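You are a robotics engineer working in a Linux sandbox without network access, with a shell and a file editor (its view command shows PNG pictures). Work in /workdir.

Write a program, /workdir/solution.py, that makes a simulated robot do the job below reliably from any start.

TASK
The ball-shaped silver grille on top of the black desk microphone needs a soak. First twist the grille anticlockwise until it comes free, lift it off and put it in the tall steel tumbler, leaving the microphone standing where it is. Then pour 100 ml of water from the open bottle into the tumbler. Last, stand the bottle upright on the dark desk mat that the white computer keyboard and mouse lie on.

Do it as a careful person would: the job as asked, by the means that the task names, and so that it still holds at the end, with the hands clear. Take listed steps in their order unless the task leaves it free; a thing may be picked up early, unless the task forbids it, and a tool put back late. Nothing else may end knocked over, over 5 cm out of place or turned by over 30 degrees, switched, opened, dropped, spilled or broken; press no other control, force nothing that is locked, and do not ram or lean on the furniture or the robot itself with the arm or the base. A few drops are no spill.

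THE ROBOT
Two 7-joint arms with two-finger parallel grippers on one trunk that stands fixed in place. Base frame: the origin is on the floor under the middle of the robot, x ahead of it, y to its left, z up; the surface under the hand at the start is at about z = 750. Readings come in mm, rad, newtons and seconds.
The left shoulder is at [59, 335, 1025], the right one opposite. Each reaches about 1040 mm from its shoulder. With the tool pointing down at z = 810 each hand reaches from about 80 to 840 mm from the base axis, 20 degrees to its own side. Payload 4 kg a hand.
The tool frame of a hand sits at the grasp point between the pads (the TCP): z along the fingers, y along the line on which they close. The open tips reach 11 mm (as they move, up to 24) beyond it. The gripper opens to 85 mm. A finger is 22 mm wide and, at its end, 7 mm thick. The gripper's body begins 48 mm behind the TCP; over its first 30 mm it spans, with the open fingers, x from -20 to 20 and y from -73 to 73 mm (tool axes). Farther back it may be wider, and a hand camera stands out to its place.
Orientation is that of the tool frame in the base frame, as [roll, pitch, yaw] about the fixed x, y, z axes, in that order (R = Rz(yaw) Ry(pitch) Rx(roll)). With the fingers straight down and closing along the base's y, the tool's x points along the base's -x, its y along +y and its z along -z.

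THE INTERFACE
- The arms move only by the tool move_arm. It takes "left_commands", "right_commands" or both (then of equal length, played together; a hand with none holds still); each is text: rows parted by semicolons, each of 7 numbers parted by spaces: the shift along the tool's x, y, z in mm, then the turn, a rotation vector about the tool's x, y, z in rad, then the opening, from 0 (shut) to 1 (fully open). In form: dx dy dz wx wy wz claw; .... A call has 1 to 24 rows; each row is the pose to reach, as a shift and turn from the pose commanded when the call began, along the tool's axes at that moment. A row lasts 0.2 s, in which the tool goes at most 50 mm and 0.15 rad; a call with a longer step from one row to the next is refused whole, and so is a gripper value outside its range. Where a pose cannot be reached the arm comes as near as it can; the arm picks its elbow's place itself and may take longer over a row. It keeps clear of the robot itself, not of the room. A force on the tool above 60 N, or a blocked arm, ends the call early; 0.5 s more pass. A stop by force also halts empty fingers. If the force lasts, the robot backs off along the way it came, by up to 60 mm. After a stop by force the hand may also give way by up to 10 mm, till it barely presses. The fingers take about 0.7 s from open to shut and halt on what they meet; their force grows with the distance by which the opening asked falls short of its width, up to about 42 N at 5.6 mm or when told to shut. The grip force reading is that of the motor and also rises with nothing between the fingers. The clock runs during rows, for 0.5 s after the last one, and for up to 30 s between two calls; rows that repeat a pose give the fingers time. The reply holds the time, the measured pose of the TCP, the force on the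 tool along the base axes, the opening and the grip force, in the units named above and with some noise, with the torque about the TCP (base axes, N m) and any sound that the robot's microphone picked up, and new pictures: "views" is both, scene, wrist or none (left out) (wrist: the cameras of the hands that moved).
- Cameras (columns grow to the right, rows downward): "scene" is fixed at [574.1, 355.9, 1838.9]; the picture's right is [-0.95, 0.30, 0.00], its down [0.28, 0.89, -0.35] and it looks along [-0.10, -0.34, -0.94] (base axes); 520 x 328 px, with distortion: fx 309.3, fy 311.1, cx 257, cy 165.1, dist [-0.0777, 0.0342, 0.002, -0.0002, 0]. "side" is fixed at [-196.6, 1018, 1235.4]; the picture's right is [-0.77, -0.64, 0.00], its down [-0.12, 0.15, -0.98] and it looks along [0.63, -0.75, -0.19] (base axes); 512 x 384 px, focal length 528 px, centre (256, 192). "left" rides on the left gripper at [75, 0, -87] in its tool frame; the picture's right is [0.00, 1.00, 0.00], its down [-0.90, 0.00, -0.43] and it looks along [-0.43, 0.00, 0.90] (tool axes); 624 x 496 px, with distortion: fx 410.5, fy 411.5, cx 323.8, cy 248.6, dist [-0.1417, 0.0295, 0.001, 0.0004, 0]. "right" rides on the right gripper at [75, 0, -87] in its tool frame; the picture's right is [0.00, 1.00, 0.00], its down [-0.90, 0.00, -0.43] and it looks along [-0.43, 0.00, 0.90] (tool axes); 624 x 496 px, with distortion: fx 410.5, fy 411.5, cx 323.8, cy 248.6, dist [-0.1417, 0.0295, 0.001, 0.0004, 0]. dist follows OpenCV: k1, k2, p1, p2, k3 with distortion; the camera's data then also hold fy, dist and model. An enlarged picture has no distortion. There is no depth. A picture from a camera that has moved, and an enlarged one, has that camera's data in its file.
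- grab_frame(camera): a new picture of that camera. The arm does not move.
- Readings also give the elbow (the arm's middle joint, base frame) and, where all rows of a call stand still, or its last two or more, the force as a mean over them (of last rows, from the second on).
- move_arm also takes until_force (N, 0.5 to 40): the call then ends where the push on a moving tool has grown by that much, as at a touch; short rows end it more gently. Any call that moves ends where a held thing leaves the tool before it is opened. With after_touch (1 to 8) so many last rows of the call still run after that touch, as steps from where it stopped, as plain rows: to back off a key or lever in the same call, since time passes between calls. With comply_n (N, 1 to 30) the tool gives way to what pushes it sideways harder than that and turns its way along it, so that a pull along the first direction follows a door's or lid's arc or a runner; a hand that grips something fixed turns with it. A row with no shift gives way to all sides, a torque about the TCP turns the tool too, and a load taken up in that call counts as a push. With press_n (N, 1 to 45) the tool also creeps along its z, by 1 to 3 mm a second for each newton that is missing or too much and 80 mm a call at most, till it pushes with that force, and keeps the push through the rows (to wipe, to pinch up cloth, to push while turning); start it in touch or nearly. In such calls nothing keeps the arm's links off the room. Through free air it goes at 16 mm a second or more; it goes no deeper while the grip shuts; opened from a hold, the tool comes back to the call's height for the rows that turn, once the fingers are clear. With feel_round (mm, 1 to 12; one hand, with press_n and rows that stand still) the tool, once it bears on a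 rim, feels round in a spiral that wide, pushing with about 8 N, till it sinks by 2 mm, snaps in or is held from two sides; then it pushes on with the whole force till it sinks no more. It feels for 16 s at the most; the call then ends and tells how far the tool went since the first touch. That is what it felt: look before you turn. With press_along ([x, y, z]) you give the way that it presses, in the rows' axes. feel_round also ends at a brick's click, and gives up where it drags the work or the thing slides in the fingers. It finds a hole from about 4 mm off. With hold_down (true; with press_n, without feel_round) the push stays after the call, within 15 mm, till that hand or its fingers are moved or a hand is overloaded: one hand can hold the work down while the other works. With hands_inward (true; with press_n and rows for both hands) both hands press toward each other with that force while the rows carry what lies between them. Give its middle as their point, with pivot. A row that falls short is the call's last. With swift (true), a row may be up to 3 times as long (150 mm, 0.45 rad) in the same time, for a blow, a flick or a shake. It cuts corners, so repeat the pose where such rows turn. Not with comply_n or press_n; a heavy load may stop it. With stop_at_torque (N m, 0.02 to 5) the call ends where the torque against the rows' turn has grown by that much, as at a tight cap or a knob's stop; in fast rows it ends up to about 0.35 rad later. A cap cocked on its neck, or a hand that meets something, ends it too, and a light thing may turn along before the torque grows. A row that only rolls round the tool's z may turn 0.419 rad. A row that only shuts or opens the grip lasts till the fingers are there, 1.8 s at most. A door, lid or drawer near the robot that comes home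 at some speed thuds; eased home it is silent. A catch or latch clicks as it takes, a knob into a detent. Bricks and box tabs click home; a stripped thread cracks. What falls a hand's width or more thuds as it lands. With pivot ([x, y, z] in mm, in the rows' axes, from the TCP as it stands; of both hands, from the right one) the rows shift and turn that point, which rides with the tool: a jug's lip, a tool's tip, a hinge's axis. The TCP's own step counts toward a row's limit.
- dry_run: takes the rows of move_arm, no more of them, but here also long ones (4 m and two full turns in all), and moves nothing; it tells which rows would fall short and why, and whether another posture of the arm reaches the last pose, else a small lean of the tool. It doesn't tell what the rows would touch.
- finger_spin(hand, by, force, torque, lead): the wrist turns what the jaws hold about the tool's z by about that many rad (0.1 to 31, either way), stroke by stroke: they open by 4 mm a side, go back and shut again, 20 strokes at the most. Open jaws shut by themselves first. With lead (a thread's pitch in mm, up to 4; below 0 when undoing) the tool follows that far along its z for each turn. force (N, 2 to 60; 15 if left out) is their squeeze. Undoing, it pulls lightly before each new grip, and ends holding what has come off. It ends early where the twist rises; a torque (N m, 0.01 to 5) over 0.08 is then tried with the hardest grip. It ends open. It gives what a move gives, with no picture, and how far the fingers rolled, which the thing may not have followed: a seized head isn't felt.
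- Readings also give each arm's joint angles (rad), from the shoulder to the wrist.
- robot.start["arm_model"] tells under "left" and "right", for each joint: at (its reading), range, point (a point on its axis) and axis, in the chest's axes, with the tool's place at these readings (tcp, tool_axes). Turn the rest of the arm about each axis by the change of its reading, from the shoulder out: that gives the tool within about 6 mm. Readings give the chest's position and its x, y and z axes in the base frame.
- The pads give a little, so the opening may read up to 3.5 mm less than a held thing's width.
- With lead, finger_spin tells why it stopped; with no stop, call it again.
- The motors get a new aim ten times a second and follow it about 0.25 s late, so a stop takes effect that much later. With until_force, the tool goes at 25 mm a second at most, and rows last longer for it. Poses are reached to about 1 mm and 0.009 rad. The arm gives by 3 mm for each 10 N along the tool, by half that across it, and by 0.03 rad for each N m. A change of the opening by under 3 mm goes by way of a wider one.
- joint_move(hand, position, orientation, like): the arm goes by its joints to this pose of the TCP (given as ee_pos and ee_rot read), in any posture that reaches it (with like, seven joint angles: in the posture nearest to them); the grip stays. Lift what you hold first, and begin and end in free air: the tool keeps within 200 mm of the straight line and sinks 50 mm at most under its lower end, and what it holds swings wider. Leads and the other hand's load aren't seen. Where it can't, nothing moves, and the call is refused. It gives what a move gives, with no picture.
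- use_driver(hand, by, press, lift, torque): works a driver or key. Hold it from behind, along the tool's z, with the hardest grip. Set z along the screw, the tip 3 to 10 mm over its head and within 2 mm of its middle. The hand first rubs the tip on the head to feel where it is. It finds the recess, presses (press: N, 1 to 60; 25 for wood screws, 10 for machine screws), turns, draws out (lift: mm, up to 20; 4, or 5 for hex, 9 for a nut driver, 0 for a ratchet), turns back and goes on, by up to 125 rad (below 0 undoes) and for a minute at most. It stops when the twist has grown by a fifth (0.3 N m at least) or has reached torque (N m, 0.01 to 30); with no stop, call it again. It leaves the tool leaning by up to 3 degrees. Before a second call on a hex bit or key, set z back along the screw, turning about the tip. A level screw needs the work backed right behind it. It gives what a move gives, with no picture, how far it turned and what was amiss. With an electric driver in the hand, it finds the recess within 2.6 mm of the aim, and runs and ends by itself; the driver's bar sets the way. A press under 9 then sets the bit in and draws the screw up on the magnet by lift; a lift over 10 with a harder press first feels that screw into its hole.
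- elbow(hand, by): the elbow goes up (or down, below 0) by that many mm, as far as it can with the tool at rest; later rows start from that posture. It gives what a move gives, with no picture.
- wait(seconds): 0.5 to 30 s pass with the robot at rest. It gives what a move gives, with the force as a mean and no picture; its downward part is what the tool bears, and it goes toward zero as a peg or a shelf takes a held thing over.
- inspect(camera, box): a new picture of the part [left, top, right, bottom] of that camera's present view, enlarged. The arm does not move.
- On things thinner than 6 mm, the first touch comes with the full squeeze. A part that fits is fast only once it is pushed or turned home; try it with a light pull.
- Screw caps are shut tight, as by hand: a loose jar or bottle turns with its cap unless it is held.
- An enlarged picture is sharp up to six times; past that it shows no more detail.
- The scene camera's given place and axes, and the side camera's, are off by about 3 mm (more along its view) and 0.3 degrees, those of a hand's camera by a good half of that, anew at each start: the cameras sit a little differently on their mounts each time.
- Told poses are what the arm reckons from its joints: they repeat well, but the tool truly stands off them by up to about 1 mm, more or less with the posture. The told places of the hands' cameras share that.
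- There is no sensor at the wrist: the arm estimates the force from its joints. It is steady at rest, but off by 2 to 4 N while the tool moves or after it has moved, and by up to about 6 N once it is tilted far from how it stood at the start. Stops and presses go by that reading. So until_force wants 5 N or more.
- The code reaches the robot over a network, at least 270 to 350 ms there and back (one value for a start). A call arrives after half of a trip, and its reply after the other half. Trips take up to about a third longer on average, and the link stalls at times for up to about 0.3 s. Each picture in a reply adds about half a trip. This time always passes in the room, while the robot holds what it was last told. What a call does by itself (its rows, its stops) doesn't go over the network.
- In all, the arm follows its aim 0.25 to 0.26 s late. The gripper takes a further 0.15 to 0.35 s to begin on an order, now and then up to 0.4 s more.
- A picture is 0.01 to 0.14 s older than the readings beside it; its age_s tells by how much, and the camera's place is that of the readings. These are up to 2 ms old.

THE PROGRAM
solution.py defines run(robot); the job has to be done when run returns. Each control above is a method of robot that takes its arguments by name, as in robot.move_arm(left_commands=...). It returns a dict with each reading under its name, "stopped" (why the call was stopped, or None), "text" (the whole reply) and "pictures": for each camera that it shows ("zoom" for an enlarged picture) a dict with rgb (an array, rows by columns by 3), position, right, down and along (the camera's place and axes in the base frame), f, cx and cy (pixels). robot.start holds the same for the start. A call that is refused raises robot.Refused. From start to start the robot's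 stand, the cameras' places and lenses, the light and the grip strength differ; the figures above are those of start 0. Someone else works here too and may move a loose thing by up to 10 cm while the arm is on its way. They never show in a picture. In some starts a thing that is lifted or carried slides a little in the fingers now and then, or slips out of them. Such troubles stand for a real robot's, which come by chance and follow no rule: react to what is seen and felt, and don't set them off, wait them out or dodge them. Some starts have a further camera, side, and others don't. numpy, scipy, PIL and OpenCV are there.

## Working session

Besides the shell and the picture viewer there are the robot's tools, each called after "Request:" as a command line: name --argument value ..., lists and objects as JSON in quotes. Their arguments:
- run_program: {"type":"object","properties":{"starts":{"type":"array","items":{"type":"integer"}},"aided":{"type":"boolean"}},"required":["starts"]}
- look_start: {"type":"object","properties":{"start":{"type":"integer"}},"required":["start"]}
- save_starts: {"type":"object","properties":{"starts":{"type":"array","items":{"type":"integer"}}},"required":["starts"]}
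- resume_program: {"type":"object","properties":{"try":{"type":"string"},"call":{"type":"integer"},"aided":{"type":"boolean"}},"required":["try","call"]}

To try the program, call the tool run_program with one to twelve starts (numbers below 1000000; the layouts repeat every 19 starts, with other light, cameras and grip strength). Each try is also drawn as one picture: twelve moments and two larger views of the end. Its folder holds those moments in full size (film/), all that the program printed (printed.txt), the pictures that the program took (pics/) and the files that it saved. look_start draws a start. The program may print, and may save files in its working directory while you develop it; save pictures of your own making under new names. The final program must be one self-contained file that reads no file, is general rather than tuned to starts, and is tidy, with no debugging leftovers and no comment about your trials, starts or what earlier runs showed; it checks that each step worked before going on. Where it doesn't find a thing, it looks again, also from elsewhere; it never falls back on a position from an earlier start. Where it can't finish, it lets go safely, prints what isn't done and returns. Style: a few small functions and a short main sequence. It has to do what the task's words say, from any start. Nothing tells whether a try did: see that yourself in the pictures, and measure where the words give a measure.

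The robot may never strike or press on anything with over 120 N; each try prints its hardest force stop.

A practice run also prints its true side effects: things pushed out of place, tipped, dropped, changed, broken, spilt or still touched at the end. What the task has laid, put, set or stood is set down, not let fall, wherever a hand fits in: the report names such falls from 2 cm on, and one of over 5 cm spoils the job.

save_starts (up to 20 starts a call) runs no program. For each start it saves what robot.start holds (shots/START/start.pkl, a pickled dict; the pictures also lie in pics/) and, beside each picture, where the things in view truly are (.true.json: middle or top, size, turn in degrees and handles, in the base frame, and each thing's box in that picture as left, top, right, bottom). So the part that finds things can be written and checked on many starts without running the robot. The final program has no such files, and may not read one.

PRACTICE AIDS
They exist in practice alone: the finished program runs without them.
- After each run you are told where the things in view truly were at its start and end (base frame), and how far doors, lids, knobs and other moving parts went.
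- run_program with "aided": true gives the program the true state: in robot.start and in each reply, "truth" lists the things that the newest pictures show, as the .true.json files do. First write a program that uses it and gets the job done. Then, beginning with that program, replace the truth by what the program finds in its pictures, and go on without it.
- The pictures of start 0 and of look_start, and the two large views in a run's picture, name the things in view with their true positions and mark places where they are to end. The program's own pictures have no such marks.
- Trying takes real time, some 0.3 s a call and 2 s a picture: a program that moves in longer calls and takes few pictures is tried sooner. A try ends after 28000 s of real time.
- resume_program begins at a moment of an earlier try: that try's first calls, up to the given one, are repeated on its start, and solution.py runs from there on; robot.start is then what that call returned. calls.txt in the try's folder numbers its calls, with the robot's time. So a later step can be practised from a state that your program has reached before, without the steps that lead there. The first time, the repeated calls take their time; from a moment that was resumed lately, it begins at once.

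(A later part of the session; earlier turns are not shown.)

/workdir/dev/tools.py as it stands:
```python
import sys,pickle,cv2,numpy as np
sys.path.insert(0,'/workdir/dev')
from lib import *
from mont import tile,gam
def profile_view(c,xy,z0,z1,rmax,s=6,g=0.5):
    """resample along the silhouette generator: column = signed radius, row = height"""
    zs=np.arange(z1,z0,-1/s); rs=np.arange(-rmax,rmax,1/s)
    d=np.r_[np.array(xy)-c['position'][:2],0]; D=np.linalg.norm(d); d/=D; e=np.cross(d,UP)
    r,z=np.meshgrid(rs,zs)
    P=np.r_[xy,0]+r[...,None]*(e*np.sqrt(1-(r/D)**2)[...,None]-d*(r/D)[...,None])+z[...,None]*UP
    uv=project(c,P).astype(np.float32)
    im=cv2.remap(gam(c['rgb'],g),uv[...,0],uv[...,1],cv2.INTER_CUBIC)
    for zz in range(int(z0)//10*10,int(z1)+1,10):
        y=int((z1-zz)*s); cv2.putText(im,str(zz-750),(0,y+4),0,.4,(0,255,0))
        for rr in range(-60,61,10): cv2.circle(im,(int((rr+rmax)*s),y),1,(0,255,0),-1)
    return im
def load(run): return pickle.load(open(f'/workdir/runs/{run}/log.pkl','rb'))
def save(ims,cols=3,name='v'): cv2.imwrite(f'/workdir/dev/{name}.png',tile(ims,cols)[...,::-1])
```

Request:
run_program --starts '[5,8,12,17,23,25]' --aided true

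```text
start 5: the program ran to its end; ended at 272 s after 120 calls; force stops 0; side effects: none; picture: runs/013_start5/film.png
truly, at the start (base frame, mm): desk microphone middle [520.0, -230.0, 840.0], turned -90.0 degrees; water bottle middle [520.0, 150.0, 856.0], turned -90.0 degrees; steel tumbler middle [550.0, 0.0, 830.0], turned -90.0 degrees; desk mat middle [816.0, 255.0, 751.0], turned -91.0 degrees; microphone grille middle [520.0, -230.0, 939.0], turned -90.0 degrees; microphone plug middle [400.0, -149.0, 759.0], turned 0.0 degrees; lid middle [450.0, 250.0, 756.0], turned -90.0 degrees; microphone lead middle [523.0, -291.0, 768.0]
truly, at the end (base frame, mm): desk microphone middle [519.0, -232.0, 840.0], turned -90.0 degrees; water bottle middle [749.0, 89.0, 859.0], turned -49.0 degrees; steel tumbler middle [549.0, 1.0, 830.0], turned -90.0 degrees; desk mat middle [816.0, 255.0, 751.0], turned -91.0 degrees; microphone plug middle [398.0, -150.0, 759.0], turned 1.0 degrees; microphone grille middle [547.0, 3.0, 775.0], turned -154.0 degrees; microphone lead middle [522.0, -292.0, 768.0]; arrow right key middle [858.0, 152.0, 759.0], slid to -0.0 (shut 0.0, open 2.0); arrow down key middle [859.0, 170.0, 759.0], slid to -0.0 (shut 0.0, open 2.0); number pad zero key middle [858.0, 120.0, 759.0], slid to -0.0 (shut 0.0, open 2.0); arrow left key middle [859.0, 189.0, 759.0], slid to -0.0 (shut 0.0, open 2.0); number pad point key middle [858.0, 92.0, 759.0], slid to -0.0 (shut 0.0, open 2.0); right ctrl key middle [859.0, 216.0, 759.0], slid to -0.0 (shut 0.0, open 2.0); number pad comma key middle [858.0, 73.0, 759.0], slid to -0.0 (shut 0.0, open 2.0); arrow up key middle [877.0, 170.0, 760.0], slid to -0.0 (shut 0.0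, open 2.0); number pad one key middle [877.0, 129.0, 760.0], slid to -0.0 (shut 0.0, open 2.0)
truly, parts that move: second octave a natural piano key turns from 0 (shut) to 3 (open) degrees: -0 at the start, -0 to -0 on the way, -0 at the end; second octave g natural piano key turns from 0 (shut) to 3 (open) degrees: -0 at the start, -0 to -0 on the way, -0 at the end; second octave b natural piano key turns from 0 (shut) to 3 (open) degrees: -0 at the start, -0 to -0 on the way, -0 at the end; third octave c natural piano key turns from 0 (shut) to 3 (open) degrees: -0 at the start, -0 to -0 on the way, -0 at the end; second octave f natural piano key turns from 0 (shut) to 3 (open) degrees: -0 at the start, -0 to -0 on the way, -0 at the end; third octave d natural piano key turns from 0 (shut) to 3 (open) degrees: -0 at the start, -0 to -0 on the way, -0 at the end; number pad comma key slides from 0 (shut) to 2 (open) mm: -0 at the start, -0 to -0 on the way, -0 at the end; number pad point key slides from 0 (shut) to 2 (open) mm: -0 at the start, -0 to -0 on the way, -0 at the end
FAULT drop 90 -90
The grille slipped: the right hand lost its hold
Poured 99 ml.
Done.
calls 120 pics 40 real 721

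start 8: the program ran to its end; ended at 271 s after 115 calls; force stops 0; side effects: none; picture: runs/013_start8/film.png
truly, at the start (base frame, mm): desk microphone middle [520.0, -230.0, 840.0], turned -90.0 degrees; water bottle middle [520.0, 150.0, 856.0], turned -90.0 degrees; steel tumbler middle [550.0, 0.0, 830.0], turned -90.0 degrees; desk mat middle [816.0, 255.0, 751.0], turned -91.0 degrees; microphone grille middle [520.0, -230.0, 939.0], turned -90.0 degrees; microphone plug middle [400.0, -150.0, 759.0], turned 0.0 degrees; microphone lead middle [523.0, -291.0, 768.0]
truly, at the end (base frame, mm): desk microphone middle [522.0, -229.0, 840.0], turned -90.0 degrees; water bottle middle [747.0, 88.0, 859.0], turned -45.0 degrees; steel tumbler middle [550.0, 0.0, 830.0], turned -90.0 degrees; desk mat middle [816.0, 255.0, 751.0], turned -91.0 degrees; microphone plug middle [400.0, -150.0, 759.0], turned 0.0 degrees; microphone grille middle [551.0, 5.0, 775.0], turned -41.0 degrees; microphone lead middle [524.0, -290.0, 768.0]; arrow right key middle [858.0, 151.0, 759.0], slid to -0.0 (shut 0.0, open 2.0); arrow down key middle [859.0, 170.0, 759.0], slid to -0.0 (shut 0.0, open 2.0); number pad zero key middle [858.0, 120.0, 759.0], slid to -0.0 (shut 0.0, open 2.0); arrow left key middle [859.0, 189.0, 759.0], slid to -0.0 (shut 0.0, open 2.0); number pad point key middle [858.0, 92.0, 759.0], slid to -0.0 (shut 0.0, open 2.0); right ctrl key middle [859.0, 216.0, 759.0], slid to -0.0 (shut 0.0, open 2.0); number pad comma key middle [858.0, 73.0, 759.0], slid to -0.0 (shut 0.0, open 2.0); arrow up key middle [877.0, 170.0, 760.0], slid to -0.0 (shut 0.0, open 2.0); number pad one key middle [877.0, 129.0, 760.0], slid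 to -0.0 (shut 0.0, open 2.0)
truly, parts that move: mouse button slides from 0 (shut) to 1 (open) mm: -0 at the start, -0 to -0 on the way, -0 at the end; number pad zero key slides from 0 (shut) to 2 (open) mm: -0 at the start, -0 to -0 on the way, -0 at the end; pitch wheel turns from 0 (shut) to 40 (open) degrees: 0 at the start, 0 to 0 on the way, 0 at the end; modulation wheel turns from 0 (shut) to 40 (open) degrees: 0 at the start, 0 to 0 on the way, 0 at the end; arrow left key slides from 0 (shut) to 2 (open) mm: -0 at the start, -0 to -0 on the way, -0 at the end; number pad num key slides from 0 (shut) to 2 (open) mm: -0 at the start, -0 to -0 on the way, -0 at the end; number pad comma key slides from 0 (shut) to 2 (open) mm: -0 at the start, -0 to -0 on the way, -0 at the end; number pad point key slides from 0 (shut) to 2 (open) mm: -0 at the start, -0 to -0 on the way, -0 at the end
FAULT drop 120 120
The grille slipped: the right hand lost its hold
Poured 97 ml.
Done.
calls 115 pics 40 real 652

start 12: the program ran to its end; ended at 213 s after 90 calls; force stops 0; side effects: none; picture: runs/013_start12/film.png
truly, at the start (base frame, mm): desk microphone middle [520.0, -280.0, 840.0], turned -90.0 degrees; water bottle middle [520.0, 100.0, 856.0], turned -90.0 degrees; steel tumbler middle [550.0, -50.0, 830.0], turned -90.0 degrees; desk mat middle [816.0, 205.0, 751.0], turned -91.0 degrees; microphone grille middle [520.0, -280.0, 939.0], turned -90.0 degrees
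truly, at the end (base frame, mm): desk microphone middle [519.0, -280.0, 840.0], turned -90.0 degrees; water bottle middle [748.0, 39.0, 859.0], turned -40.0 degrees; steel tumbler middle [550.0, -49.0, 830.0], turned -90.0 degrees; desk mat middle [816.0, 205.0, 751.0], turned -91.0 degrees; microphone plug middle [400.0, -199.0, 759.0], turned 0.0 degrees; microphone grille middle [551.0, -44.0, 775.0], turned 155.0 degrees; microphone lead middle [522.0, -341.0, 768.0]; arrow right key middle [858.0, 102.0, 759.0], slid to -0.0 (shut 0.0, open 2.0); arrow down key middle [859.0, 120.0, 759.0], slid to -0.0 (shut 0.0, open 2.0); number pad zero key middle [858.0, 70.0, 759.0], slid to -0.0 (shut 0.0, open 2.0); arrow left key middle [859.0, 139.0, 759.0], slid to -0.0 (shut 0.0, open 2.0); number pad point key middle [858.0, 42.0, 759.0], slid to -0.0 (shut 0.0, open 2.0); right ctrl key middle [859.0, 166.0, 759.0], slid to -0.0 (shut 0.0, open 2.0); number pad comma key middle [858.0, 23.0, 759.0], slid to -0.0 (shut 0.0, open 2.0); number pad one key middle [877.0, 79.0, 760.0], slid to -0.0 (shut 0.0, open 2.0); arrow up key middle [877.0, 120.0, 760.0], slid to -0.0 (shut 0.0, open 2.0)
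truly, parts that move: number pad comma key slides from 0 (shut) to 2 (open) mm: -0 at the start, -0 to -0 on the way, -0 at the end; number pad point key slides from 0 (shut) to 2 (open) mm: -0 at the start, -0 to -0 on the way, -0 at the end; number pad ok key slides from 0 (shut) to 2 (open) mm: -0 at the start, -0 to -0 on the way, -0 at the end; number pad zero key slides from 0 (shut) to 2 (open) mm: -0 at the start, -0 to -0 on the way, -0 at the end; number pad three key slides from 0 (shut) to 2 (open) mm: -0 at the start, -0 to -0 on the way, -0 at the end; arrow right key slides from 0 (shut) to 2 (open) mm: -0 at the start, -0 to -0 on the way, -0 at the end; number pad two key slides from 0 (shut) to 2 (open) mm: -0 at the start, -0 to -0 on the way, -0 at the end; menu key slides from 0 (shut) to 2 (open) mm: -0 at the start, -0 to -0 on the way, -0 at the end
FAULT fall 0 0
Poured 104 ml.
Done.
calls 90 pics 33 real 578

start 17: the program ran to its end; ended at 247 s after 108 calls; force stops 0; side effects: none; picture: runs/013_start17/film.png
truly, at the start (base frame, mm): desk microphone middle [520.0, -230.0, 840.0], turned -90.0 degrees; water bottle middle [520.0, 150.0, 856.0], turned -90.0 degrees; steel tumbler middle [550.0, 0.0, 830.0], turned -90.0 degrees; desk mat middle [816.0, 255.0, 751.0], turned -91.0 degrees; microphone grille middle [520.0, -230.0, 939.0], turned -90.0 degrees; lid middle [450.0, 250.0, 756.0], turned -90.0 degrees; microphone plug middle [400.0, -150.0, 759.0], turned 0.0 degrees
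truly, at the end (base frame, mm): desk microphone middle [518.0, -233.0, 840.0], turned -90.0 degrees; water bottle middle [750.0, 95.0, 859.0], turned -54.0 degrees; steel tumbler middle [550.0, 0.0, 830.0], turned -90.0 degrees; desk mat middle [816.0, 255.0, 751.0], turned -91.0 degrees; microphone grille middle [556.0, -6.0, 782.0], turned 177.0 degrees; microphone plug middle [400.0, -150.0, 759.0], turned 0.0 degrees; microphone lead middle [521.0, -292.0, 768.0]; arrow right key middle [858.0, 151.0, 759.0], slid to -0.0 (shut 0.0, open 2.0); arrow down key middle [859.0, 170.0, 759.0], slid to -0.0 (shut 0.0, open 2.0); arrow left key middle [859.0, 189.0, 759.0], slid to -0.0 (shut 0.0, open 2.0); number pad zero key middle [858.0, 120.0, 759.0], slid to -0.0 (shut 0.0, open 2.0); right ctrl key middle [859.0, 216.0, 759.0], slid to -0.0 (shut 0.0, open 2.0); number pad point key middle [858.0, 92.0, 759.0], slid to -0.0 (shut 0.0, open 2.0); arrow up key middle [877.0, 170.0, 760.0], slid to -0.0 (shut 0.0, open 2.0); number pad comma key middle [858.0, 73.0, 759.0], slid to -0.0 (shut 0.0, open 2.0); menu key middle [859.0, 243.0, 759.0], slid to -0.0 (shut 0.0, open 2.0)
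truly, parts that move: number pad point key slides from 0 (shut) to 2 (open) mm: -0 at the start, -0 to -0 on the way, -0 at the end; number pad zero key slides from 0 (shut) to 2 (open) mm: -0 at the start, -0 to -0 on the way, -0 at the end; number pad three key slides from 0 (shut) to 2 (open) mm: -0 at the start, -0 to -0 on the way, -0 at the end; number pad two key slides from 0 (shut) to 2 (open) mm: -0 at the start, -0 to -0 on the way, -0 at the end; number pad one key slides from 0 (shut) to 2 (open) mm: -0 at the start, -0 to -0 on the way, -0 at the end; number pad equals key slides from 0 (shut) to 2 (open) mm: -0 at the start, -0 to -0 on the way, -0 at the end; number pad six key slides from 0 (shut) to 2 (open) mm: -0 at the start, -0 to -0 on the way, -0 at the end; menu key slides from 0 (shut) to 2 (open) mm: -0 at the start, -0 to -0 on the way, -0 at the end
The bottle slipped: it sits differently in the fingers
Poured 101 ml.
Done.
calls 108 pics 40 real 701

start 23: the program ran to its end; ended at 211 s after 92 calls; force stops 0; side effects: none; picture: runs/013_start23/film.png
truly, at the start (base frame, mm): desk microphone middle [520.0, -280.0, 840.0], turned -90.0 degrees; water bottle middle [520.0, 100.0, 856.0], turned -90.0 degrees; steel tumbler middle [550.0, -50.0, 830.0], turned -90.0 degrees; desk mat middle [816.0, 205.0, 751.0], turned -91.0 degrees; microphone grille middle [520.0, -280.0, 939.0], turned -90.0 degrees; lid middle [450.0, 200.0, 756.0], turned -90.0 degrees
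truly, at the end (base frame, mm): desk microphone middle [519.0, -280.0, 840.0], turned -90.0 degrees; water bottle middle [743.0, 41.0, 859.0], turned -45.0 degrees; steel tumbler middle [550.0, -51.0, 830.0], turned -90.0 degrees; desk mat middle [816.0, 205.0, 751.0], turned -91.0 degrees; microphone grille middle [547.0, -56.0, 778.0], turned -162.0 degrees; microphone plug middle [400.0, -200.0, 759.0], turned 0.0 degrees; microphone lead middle [522.0, -341.0, 768.0]; arrow right key middle [858.0, 101.0, 759.0], slid to -0.0 (shut 0.0, open 2.0); arrow down key middle [859.0, 120.0, 759.0], slid to -0.0 (shut 0.0, open 2.0); number pad zero key middle [858.0, 70.0, 759.0], slid to -0.0 (shut 0.0, open 2.0); arrow left key middle [859.0, 139.0, 759.0], slid to -0.0 (shut 0.0, open 2.0); number pad point key middle [858.0, 42.0, 759.0], slid to -0.0 (shut 0.0, open 2.0); right ctrl key middle [859.0, 166.0, 759.0], slid to -0.0 (shut 0.0, open 2.0); number pad comma key middle [858.0, 23.0, 759.0], slid to -0.0 (shut 0.0, open 2.0); arrow up key middle [877.0, 120.0, 760.0], slid to -0.0 (shut 0.0, open 2.0); number pad one key middle [877.0, 79.0, 760.0], slid to -0.0 (shut 0.0, open 2.0)
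truly, parts that move: number pad comma key slides from 0 (shut) to 2 (open) mm: -0 at the start, -0 to -0 on the way, -0 at the end; number pad point key slides from 0 (shut) to 2 (open) mm: -0 at the start, -0 to -0 on the way, -0 at the end; number pad ok key slides from 0 (shut) to 2 (open) mm: -0 at the start, -0 to -0 on the way, -0 at the end; number pad zero key slides from 0 (shut) to 2 (open) mm: -0 at the start, -0 to -0 on the way, -0 at the end; number pad three key slides from 0 (shut) to 2 (open) mm: -0 at the start, -0 to -0 on the way, -0 at the end; arrow right key slides from 0 (shut) to 2 (open) mm: -0 at the start, -0 to -0 on the way, -0 at the end; number pad two key slides from 0 (shut) to 2 (open) mm: -0 at the start, -0 to -0 on the way, -0 at the end; menu key slides from 0 (shut) to 2 (open) mm: -0 at the start, -0 to -0 on the way, -0 at the end
Poured 101 ml.
Done.
calls 92 pics 33 real 623

start 25: the program ran to its end; ended at 247 s after 122 calls; force stops 0; side effects: water tipped; spilled 251 ml or g; something was spilt; picture: runs/013_start25/film.png
truly, at the start (base frame, mm): desk microphone middle [470.0, -180.0, 840.0], turned -90.0 degrees; water bottle middle [470.0, 200.0, 856.0], turned -90.0 degrees; steel tumbler middle [500.0, 50.0, 830.0], turned -90.0 degrees; desk mat middle [766.0, 305.0, 751.0], turned -91.0 degrees; microphone grille middle [470.0, -180.0, 939.0], turned -90.0 degrees; microphone lead middle [473.0, -241.0, 768.0]; microphone plug middle [350.0, -100.0, 759.0], turned 0.0 degrees
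truly, at the end (base frame, mm): desk microphone middle [470.0, -180.0, 840.0], turned -90.0 degrees; water bottle middle [621.0, 166.0, 784.0], turned 41.0 degrees; steel tumbler middle [500.0, 51.0, 830.0], turned -90.0 degrees; desk mat middle [766.0, 305.0, 751.0], turned -91.0 degrees; arrow left key middle [809.0, 239.0, 759.0], slid to -0.0 (shut 0.0, open 2.0); right ctrl key middle [809.0, 266.0, 759.0], slid to -0.0 (shut 0.0, open 2.0); arrow down key middle [809.0, 220.0, 759.0], slid to -0.0 (shut 0.0, open 2.0); arrow right key middle [808.0, 201.0, 759.0], slid to -0.0 (shut 0.0, open 2.0); menu key middle [809.0, 293.0, 759.0], slid to -0.0 (shut 0.0, open 2.0); arrow up key middle [827.0, 220.0, 760.0], slid to -0.0 (shut 0.0, open 2.0); right shift key middle [828.0, 277.0, 760.0], slid to -0.0 (shut 0.0, open 2.0); number pad zero key middle [808.0, 170.0, 759.0], slid to -0.0 (shut 0.0, open 2.0); right alt key middle [810.0, 321.0, 759.0], slid to -0.0 (shut 0.0, open 2.0); number pad one key middle [827.0, 179.0, 760.0], slid to -0.0 (shut 0.0, open 2.0); slash key middle [828.0, 312.0, 760.0], slid to -0.0 (shut 0.0, open 2.0); enter key middle [846.0, 272.0, 761.0], slid to -0.0 (shut 0.0, open 2.0)
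truly, parts that move: number pad comma key slides from 0 (shut) to 2 (open) mm: -0 at the start, -0 to -0 on the way, -0 at the end; number pad point key slides from 0 (shut) to 2 (open) mm: -0 at the start, -0 to -0 on the way, -0 at the end; number pad ok key slides from 0 (shut) to 2 (open) mm: -0 at the start, -0 to -0 on the way, -0 at the end; number pad zero key slides from 0 (shut) to 2 (open) mm: -0 at the start, -0 to -0 on the way, -0 at the end; number pad three key slides from 0 (shut) to 2 (open) mm: -0 at the start, -0 to -0 on the way, -0 at the end; arrow right key slides from 0 (shut) to 2 (open) mm: -0 at the start, -0 to -0 on the way, -0 at the end; number pad two key slides from 0 (shut) to 2 (open) mm: -0 at the start, -0 to -0 on the way, -0 at the end; menu key slides from 0 (shut) to 2 (open) mm: -0 at the start, -0 to -0 on the way, -0 at the end
The bottle slipped: it sits differently in the fingers
The bottle slipped: it sits differently in the fingers
The bottle slipped: the left hand lost its hold
Stopped: the bottle is nowhere to be seen. Not done: pour the water, stand the bottle on the mat.
calls 122 pics 51 real 566
```

```bash
cd /workdir; ls; ls dev; ls -d */ ; wc -l dev/main.py; cat dev/tr.sh; cat dev/show.py
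```

```text
dev
pics
runs
shots
solution.py
start0
b1.py
b2.py
e1.py
e2.py
e3.py
e4.py
ed.py
f1.py
f2.py
fault.py
g1.py
g2.py
g3.py
g4.py
g5.py
g6.py
gs.py
k1.py
k2.py
kin.py
lib.py
lv.py
m_left.png
m_right.png
m_scene.png
m_side.png
main.py
main_v1.py
main_v2.py
mont.py
pe.py
ps.py
show.py
summ.py
t1.py
t2.py
t3.py
t4.py
t5.py
t6.py
tools.py
tr.sh
v.png
vis.py
vol.py
wrap.py
dev/
pics/
runs/
shots/
start0/
702 dev/main.py
#!/bin/bash
# tr.sh run from to
sed -n "/^$2 /,/^$3 /p" /workdir/runs/$1/trace.txt | grep -v -E "tilt_k${4}" | sed 's/ q \[[^]]*\]//; s/ F \[[^]]*\]//; s/  */ /g; s/move_a //; s/best_fit//; s/\.0,/,/g; s/\.0]/]/g; s/TRUE [a-z]* /T /; s/(left hand).*//; s/ 750\. *]/]/' | awk '/^[0-9]+ [0-9]/{printf "\n"} {printf "%s", $0}'; echo
from tools import *
ims=[]
for a in sys.argv[1:]:
    if '_start' in a: L=dict(load(a)); run=a; continue
    for k,c in L[a]['pictures'].items():
        im=cv2.resize(gam(c['rgb']),None,fx=.7,fy=.7,interpolation=cv2.INTER_AREA); cv2.putText(im,f'{run} {a}',(5,20),0,.5,(0,255,0),1); ims.append(im)
save(ims,min(3,len(ims)))
```

```bash
cd /workdir; sed -n 1,360p dev/main.py
```

```text
"""Soak the microphone's grille in the tumbler, then stand the bottle on the desk mat.

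Lengths are in mm and angles in degrees. A thing's place is the middle of its foot.
"""
import warnings

import cv2
import numpy as np
from scipy import ndimage
from scipy.spatial.transform import Rotation

warnings.filterwarnings("ignore", "Gimbal lock")

UP = np.array([0.0, 0.0, 1.0])
DESK = 750.0
WORK_AREA = np.array([540.0, 0.0, DESK]), (260, 480)  # middle and half sizes
LEFT_SHOULDER = np.array([60.0, 330.0, 1025.0])
UPPER_ARM, FOREARM, HAND_LENGTH = 421, 314, 309
CLEAR = 350  # at this height a hand passes over all that stands on the desk

# Outlines: (kind, height, radius), for sides also the upper height and radius.
SHAPES = {
    "microphone": [("ring", 7, 61.6), ("front", 0, 62.2), ("ball", 187, 25),
                   ("sides", 80, 11.4, 150, 15.3)],
    "tumbler": [("ring", 158, 36.2), ("ring", 160, 33.2), ("front", 151, 36.8), ("front", 0, 33),
                ("sides", 8, 33.7, 145, 36.8)],
    "bottle": [("blue", 200, 15.3), ("ring", 200, 15), ("ring", 139, 30.3), ("front", 110, 32),
               ("front", 63, 32.4), ("front", 3, 31.6), ("sides", 30, 32.4, 130, 32.4)],
    "covered tumbler": [("front", 158, 36.2), ("front", 151, 36.8), ("front", 0, 33), ("sides", 8, 33.7, 145, 36.8)],
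    "rim": [("ring", 158, 36.0), ("ring", 160, 33.2)],
    "grille": [("ball", 24, 24.5)],
    "mounted grille": [("ball", 187, 25)],
}
LEAST_FIND, LEAST_CONFIRM = 0.47, 0.36  # outline scores that count as seeing a thing

GRILLE_WIDTH, GRILLE_GRIP, THREAD_PITCH = 49, 192, 2.0
HANDLE_WIDTH, HANDLE_GRIP = 27, 100
BOTTLE_WIDTH, BOTTLE_GRIP, BOTTLE_HEIGHT, BORE, MOUTH = 61, 105, 213, 30.7, 10.8
ML_PER_MM, FLOOR, LABEL_TOP = np.pi * BORE ** 2 / 1000, 2, 110
TUMBLER_HEIGHT = 160
LIFT = 26  # the carried bottle's foot above the desk
WANTED_ML = 100
DRIBBLE = 6  # ml that run out when a tilt is merely repeated


class Trouble(Exception):
    """The job cannot go on."""


class Slipped(Trouble):
    """The held thing has shifted in the fingers or left them."""


# ---------------------------------------------------------------- geometry

def unit(v):
    return v / np.linalg.norm(v, axis=-1, keepdims=True)


def apart(a, b):
    return np.linalg.norm((a - b)[..., :2], axis=-1)


def toward(heading):
    return np.array([np.cos(np.radians(heading)), np.sin(np.radians(heading)), 0.0])


def bearing(v):
    return np.degrees(np.arctan2(v[1], v[0]))


def turned(axis, angle):
    return Rotation.from_rotvec(axis * np.radians(angle)).as_matrix()


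def aimed(heading, dip=0):
    """Tool axes with the fingers along the heading, dipped down, and the camera on top."""
    side = np.cross(toward(heading), UP)
    return turned(side, -dip) @ np.column_stack([UP, side, toward(heading)])


def posture(side, at, axes):
    """Joint angles for the pose with the elbow up and the wrist near the middle of its range."""
    mirror = 1 if side == "left" else -1
    wrist = at - HAND_LENGTH * axes[:, 2] - LEFT_SHOULDER * [1, mirror, 1]
    elbow = np.arccos(np.clip((wrist @ wrist - UPPER_ARM ** 2 - FOREARM ** 2) / (2 * UPPER_ARM * FOREARM), -1, 1))
    pan = np.arctan2(wrist[1], wrist[0])
    lean = np.arccos(unit(wrist)[2]) - np.arctan2(FOREARM * np.sin(elbow), UPPER_ARM + FOREARM * np.cos(elbow))
    a, b, c = (Rotation.from_euler("ZY", [pan, lean + elbow]).inv()
               * Rotation.from_matrix(axes * [-1, -1, 1])).as_euler("ZYZ")
    if axes[2, 2] > -0.5:  # a level hand: the wrist bends upward
        a, b, c = a - np.copysign(np.pi, a), -b, c - np.copysign(np.pi, c)
    return [float(q) for q in (-mirror * pan, lean, 0, elbow, mirror * a, b, mirror * c)]


def easy_heading(place):
    """Heading of the level left hand at which its arm is half stretched."""
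    far = apart(place, LEFT_SHOULDER)
    cosine = (far ** 2 + HAND_LENGTH ** 2 - 450 ** 2) / (2 * far * HAND_LENGTH)
    return bearing(place - LEFT_SHOULDER) - np.degrees(np.arccos(np.clip(cosine, -1, 1)))


def free_heading(place, others, wish):
    """Heading near the wish at which the level left hand reaches the place past the others."""
    def cost(heading):
        hand = place - np.outer(np.arange(0, HAND_LENGTH + 110, 10), toward(heading))
        crowding = sum(max(0, 135 - apart(hand, other).min()) for other in others)
        folding = max(0, 300 - apart(hand[-1], LEFT_SHOULDER))
        return abs(heading - wish) + 3 * crowding + 3 * folding
    return min(wish + np.arange(-45, 46, 3), key=cost)


# ---------------------------------------------------------------- hands

class Hand:
    """One arm, moved by poses in the base frame."""

    def __init__(self, robot, side):
        self.robot, self.side, self.claw = robot, side, 1.0
        self.held = 0  # width of the held thing
        self.mount = np.zeros(3)  # correction to the camera's place, in tool axes
        self.read(robot.start)

    def read(self, reply):
        self.at = np.array(reply[self.side + "_ee_pos"], float)
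        self.axes = Rotation.from_euler("xyz", reply[self.side + "_ee_rot"]).as_matrix()
        self.opening = reply[self.side + "_opening"]
        self.wrist = np.degrees(reply[self.side + "_joint angles"][-1])
        return reply["stopped"]

    def picture(self):
        picture = self.robot.grab_frame(camera=self.side)["pictures"][self.side]
        return dict(picture, position=picture["position"] + self.axes @ self.mount)

    def rest(self, seconds):
        self.read(self.robot.wait(seconds=seconds))

    def follow(self, poses, **options):
        """Go through the poses, one a row. Returns whether a touch ended the move."""
        rows = [[*self.axes.T @ (at - self.at), *Rotation.from_matrix(self.axes.T @ axes).as_rotvec(),
                 self.claw] for at, axes in poses]
        options[self.side + "_commands"] = ";".join(" ".join(f"{v:.4f}" for v in row) for row in rows)
        stopped = self.read(self.robot.move_arm(**options))
        if stopped and self.held:
            self.rest(0.5)
        if self.opening < self.held - 10:
            self.held = 0
            raise Slipped(f"the {self.side} hand lost its hold")
        if stopped and "until_force" not in options:
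            raise (Slipped if self.held else Trouble)(stopped)
        return bool(stopped)

    def line(self, at, axes=None, step=35):
        """Poses on the straight way to this one, about step mm apart."""
        turn = Rotation.from_matrix((self.axes if axes is None else axes) @ self.axes.T).as_rotvec()
        count = int(min(23, max(np.linalg.norm(at - self.at) / step, np.linalg.norm(turn) / 0.12))) + 1
        return [(self.at + (at - self.at) * t, Rotation.from_rotvec(turn * t).as_matrix() @ self.axes)
                for t in np.arange(1, count + 1) / count]

    def move(self, at, axes=None, step=35, **options):
        touched = self.follow(self.line(at, axes, step), **options)
        if not touched and np.linalg.norm(at - self.at) > 20:
            raise Trouble(f"the {self.side} hand cannot reach {at.round()}")

    def settle(self, at, axes=None, step=35):
        """Move, and take out the error that is left."""
        self.move(at, axes, step)
        self.move(at, axes)

    def swing(self, at, axes):
        stopped = self.read(self.robot.joint_move(
            hand=self.side, position=at.tolist(), like=posture(self.side, at, axes),
            orientation=Rotation.from_matrix(axes).as_euler("xyz").tolist()))
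        if stopped:
            raise Trouble(stopped)

    def roll(self, angle):
        steps = np.linspace(0, angle, int(abs(angle) / 20) + 2)[1:]
        self.follow([(self.at, self.axes @ turned(UP, a)) for a in steps])

    def set_claw(self, claw):
        self.claw, self.held = claw, 0
        self.follow([(self.at, self.axes)])

    def grip(self, width):
        """Shut the fingers. Returns whether they hold something of that width, else opens them."""
        self.set_claw(0)
        if abs(self.opening - width) < 7:
            self.held = self.opening
        else:
            self.set_claw(1)
        return bool(self.held)

    def heading(self):
        return bearing(np.cross(UP, self.axes[:, 1]))

    def tilt(self):
        return np.degrees(np.arccos(np.clip(self.axes[2, 0], -1, 1)))

    def rise(self):
        self.move(np.append(self.at[:2], DESK + CLEAR), aimed(self.heading(), max(15, self.tilt())))

    def withdraw(self):
        self.set_claw(1)
        self.move(self.at - 100 * self.axes[:, 2], step=25)


# ---------------------------------------------------------------- seeing

def project(picture, points):
    frame = np.column_stack([picture["right"], picture["down"], picture["along"]])
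    x, y, depth = np.moveaxis((points - picture["position"]) @ frame, -1, 0)
    x, y = x / np.maximum(depth, 1), y / np.maximum(depth, 1)
    k1, k2, p1, p2, k3 = picture.get("dist", np.zeros(5))
    rr = np.minimum(x * x + y * y, 2)
    gain = 1 + rr * (k1 + rr * (k2 + rr * k3))
    u = x * gain + 2 * p1 * x * y + p2 * (rr + 2 * x * x)
    v = y * gain + 2 * p2 * x * y + p1 * (rr + 2 * y * y)
    return np.stack([picture["cx"] + picture["f"] * u,
                     picture["cy"] + picture.get("fy", picture["f"]) * v], -1).astype(np.float32)


def sample(image, pixels):
    return cv2.remap(image, pixels[..., 0], pixels[..., 1], cv2.INTER_LINEAR)


def shades(picture, blur):
    """The picture's logarithm, in which contrast does not depend on the light."""
    return np.log(cv2.GaussianBlur(picture["rgb"].astype(np.float32), (0, 0), blur) + 12)


def features(picture, blur):
    """For each pixel: the edge's direction as a double-angle vector, and how blue it is."""
    image = shades(picture, blur)
    slope = cv2.Sobel(image, -1, 1, 0) + 1j * cv2.Sobel(image, -1, 0, 1)
    power = (np.abs(slope) ** 2).sum(2)
    edge = (slope ** 2).sum(2) / (power + 4 * np.median(power) + 1e-6)
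    blue = image[..., 1] + image[..., 2] - 2 * image[..., 0]
    return np.dstack([edge.real, edge.imag, np.clip(blue - np.median(blue), 0, 1)]).astype(np.float32)


def outline(shape, places, eye):
    """The lines that a round thing standing at each of the places shows to the eye."""
    away = unit((places[:, None] - eye) * [1, 1, 0] + 1e-6)
    side = np.cross(away, UP)
    for kind, height, radius, *top in shape:
        middle = places[:, None] + UP * height
        if kind == "sides":
            t = np.linspace(0, 1, 13)[:, None]
            for out in (side, -side):
                yield kind, middle + UP * (top[0] - height) * t + out * (radius + (top[1] - radius) * t)
        else:
            a = np.radians(np.arange(-180, 1 if kind in ("front", "blue") else 181, 12))[:, None]
            across = unit(np.cross(middle - eye, side)) if kind == "ball" else away
            yield kind, middle + radius * (side * np.cos(a) + across * np.sin(a))


def fit(shape, places, views):
    """How well the views show the shape at each place: 1 for one perfect view, about 0 for none."""
    total = 0
    for picture, maps in views:
        marks, inside = [], []
        for kind, line in outline(shape, places, picture["position"]):
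            pixels = project(picture, line)
            run = np.diff(pixels, axis=1) @ [1, 1j] + 1e-9
            seen = sample(maps, (pixels[:, 1:] + pixels[:, :-1]) / 2)
            marks.append(2 * seen[..., 2] if kind == "blue" else -(seen @ [1, 1j, 0] * run.conj() / run).real)
            inside.append(seen[..., 0] != 0)
        share = np.maximum(np.hstack(inside).mean(1), 0.75)
        total = total + np.maximum(np.hstack(marks).mean(1) / share, 0) ** 4
    return total ** 0.25


def grid(middle, span, step):
    xs, ys = (np.arange(-s, s + step / 2, step) for s in np.broadcast_to(span, 2))
    return middle + np.stack(np.meshgrid(xs, ys, [0]), -1).reshape(-1, 3)


def best_fit(shape, pictures, middle, span):
    """The best score and place of the shape within span of the middle, found coarse to fine."""
    coarse, fine = ([(p, features(p, blur)) for p in pictures] for blur in (2.0, 1.0))
    places = grid(middle, span, 4)
    scores = fit(shape, places, coarse)
    found = []
    for _ in range(6):
        place = places[scores.argmax()]
        scores[apart(places, place) < 10] = -1
        for reach, step in ((7, 1), (1, 0.25)):
            near = grid(place, reach, step)
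            score = fit(shape, near, fine)
            place = near[score.argmax()]
        found.append((score.max(), place))
    return max(found, key=lambda pair: pair[0])


def locate(name, pictures):
    score, place = best_fit(SHAPES[name], pictures, *WORK_AREA)
    return place if score > LEAST_FIND else None


def locate_grille(pictures, others):
    """A ball on the desk, clear of the other things, that two of the pictures agree on, or None."""
    places = grid(*WORK_AREA, 4)
    places = places[np.min([apart(places, other) for other in others], 0) > 60]
    scores = np.sort([fit(SHAPES["grille"], places, [(p, features(p, 1.5))]) for p in pictures], 0)[-2]
    return places[scores.argmax()] if scores.max() > 0.53 else None


def glare(picture, place):
    """How much brighter than the rest of the picture a small patch at the place is."""
    gray = shades(picture, 1.0).mean(2)
    return np.median(sample(gray, project(picture, grid(place, 16, 2)[None]))) - np.median(gray)


def mat_spots(picture):
    """Places on the mat, midway between its front edge and the white keyboard, or None."""
    xs, ys = np.arange(450.0, 1100), np.arange(-200.0, 600, 4)
    gray = shades(picture, 0.6).mean(2)
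    edges = []
    for slope in np.arange(-0.1, 0.1, 0.004):
        points = np.dstack(np.broadcast_arrays(xs[:, None] + slope * ys, ys, DESK + 3))
        top = sample(gray, project(picture, points))
        groove = np.clip(np.minimum(top[:-8], top[8:]) - top[4:-4], -0.1, 0.2)[:350].mean(1)
        row = groove.argmax() + 4
        edges.append((groove.max() - np.median(groove), points[row], top[row:row + 290]))
    depth, edge, behind = max(edges, key=lambda e: e[0])
    white = ndimage.uniform_filter(behind, (9, 3)) > np.median(behind[:100]) + 0.7
    gap = white.argmax(0)
    keyboard = ndimage.binary_opening(gap > 140, np.ones(50))
    free = ndimage.binary_erosion(keyboard, np.ones(15))
    if depth < 0.03 or not free.any():
        return None
    return (edge + np.outer(gap / 2, [1, 0, 0]))[free]


def bottle_wall(hand, picture, middles, radius, angles):
    """The held bottle's wall unrolled: a row round each middle (tool axes); angle 0 is the far side."""
    around = radius * np.column_stack([0 * angles, np.sin(np.radians(angles)), np.cos(np.radians(angles))])
    return sample(shades(picture, 1.0), project(picture, (middles[:, None] + around) @ hand.axes.T + hand.at))


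def bottle_seat(hand, picture):
    """How far the held bottle is off its place in the hand (tool axes), by its label's dark top line."""
    shifts = np.mgrid[-14:8:0.5, -6:6.1:1, -6:13:0.5].reshape(3, -1).T
    line, above = (bottle_wall(hand, picture, shifts + [LABEL_TOP - BOTTLE_GRIP + dx, 0, 0], 32,
                               np.arange(108, 253, 3))[..., 0] for dx in (-0.7, 0.9))
    contrast = np.clip(above - line, -1, 1).mean(1)
    if contrast.max() < 0.42:
        return None
    return np.average(shifts, 0, np.maximum(contrast - 0.9 * contrast.max(), 0))


def water_level(hand, picture, seat, expected):
    """Height at which the even colour of the water's surface ends on the held bottle's far wall."""
    heights = expected + np.arange(-22, 24, 0.25)
    wall = bottle_wall(hand, picture, seat + np.outer(heights - BOTTLE_GRIP, [1, 0, 0]), BORE, np.arange(-36, 37, 1.5))
    unlike = np.median(np.linalg.norm(wall - np.median(wall[:40], (0, 1)), axis=2), 1)
    return heights[np.cumsum(0.25 - np.clip(unlike, 0.2, 0.4)).argmax()]
```

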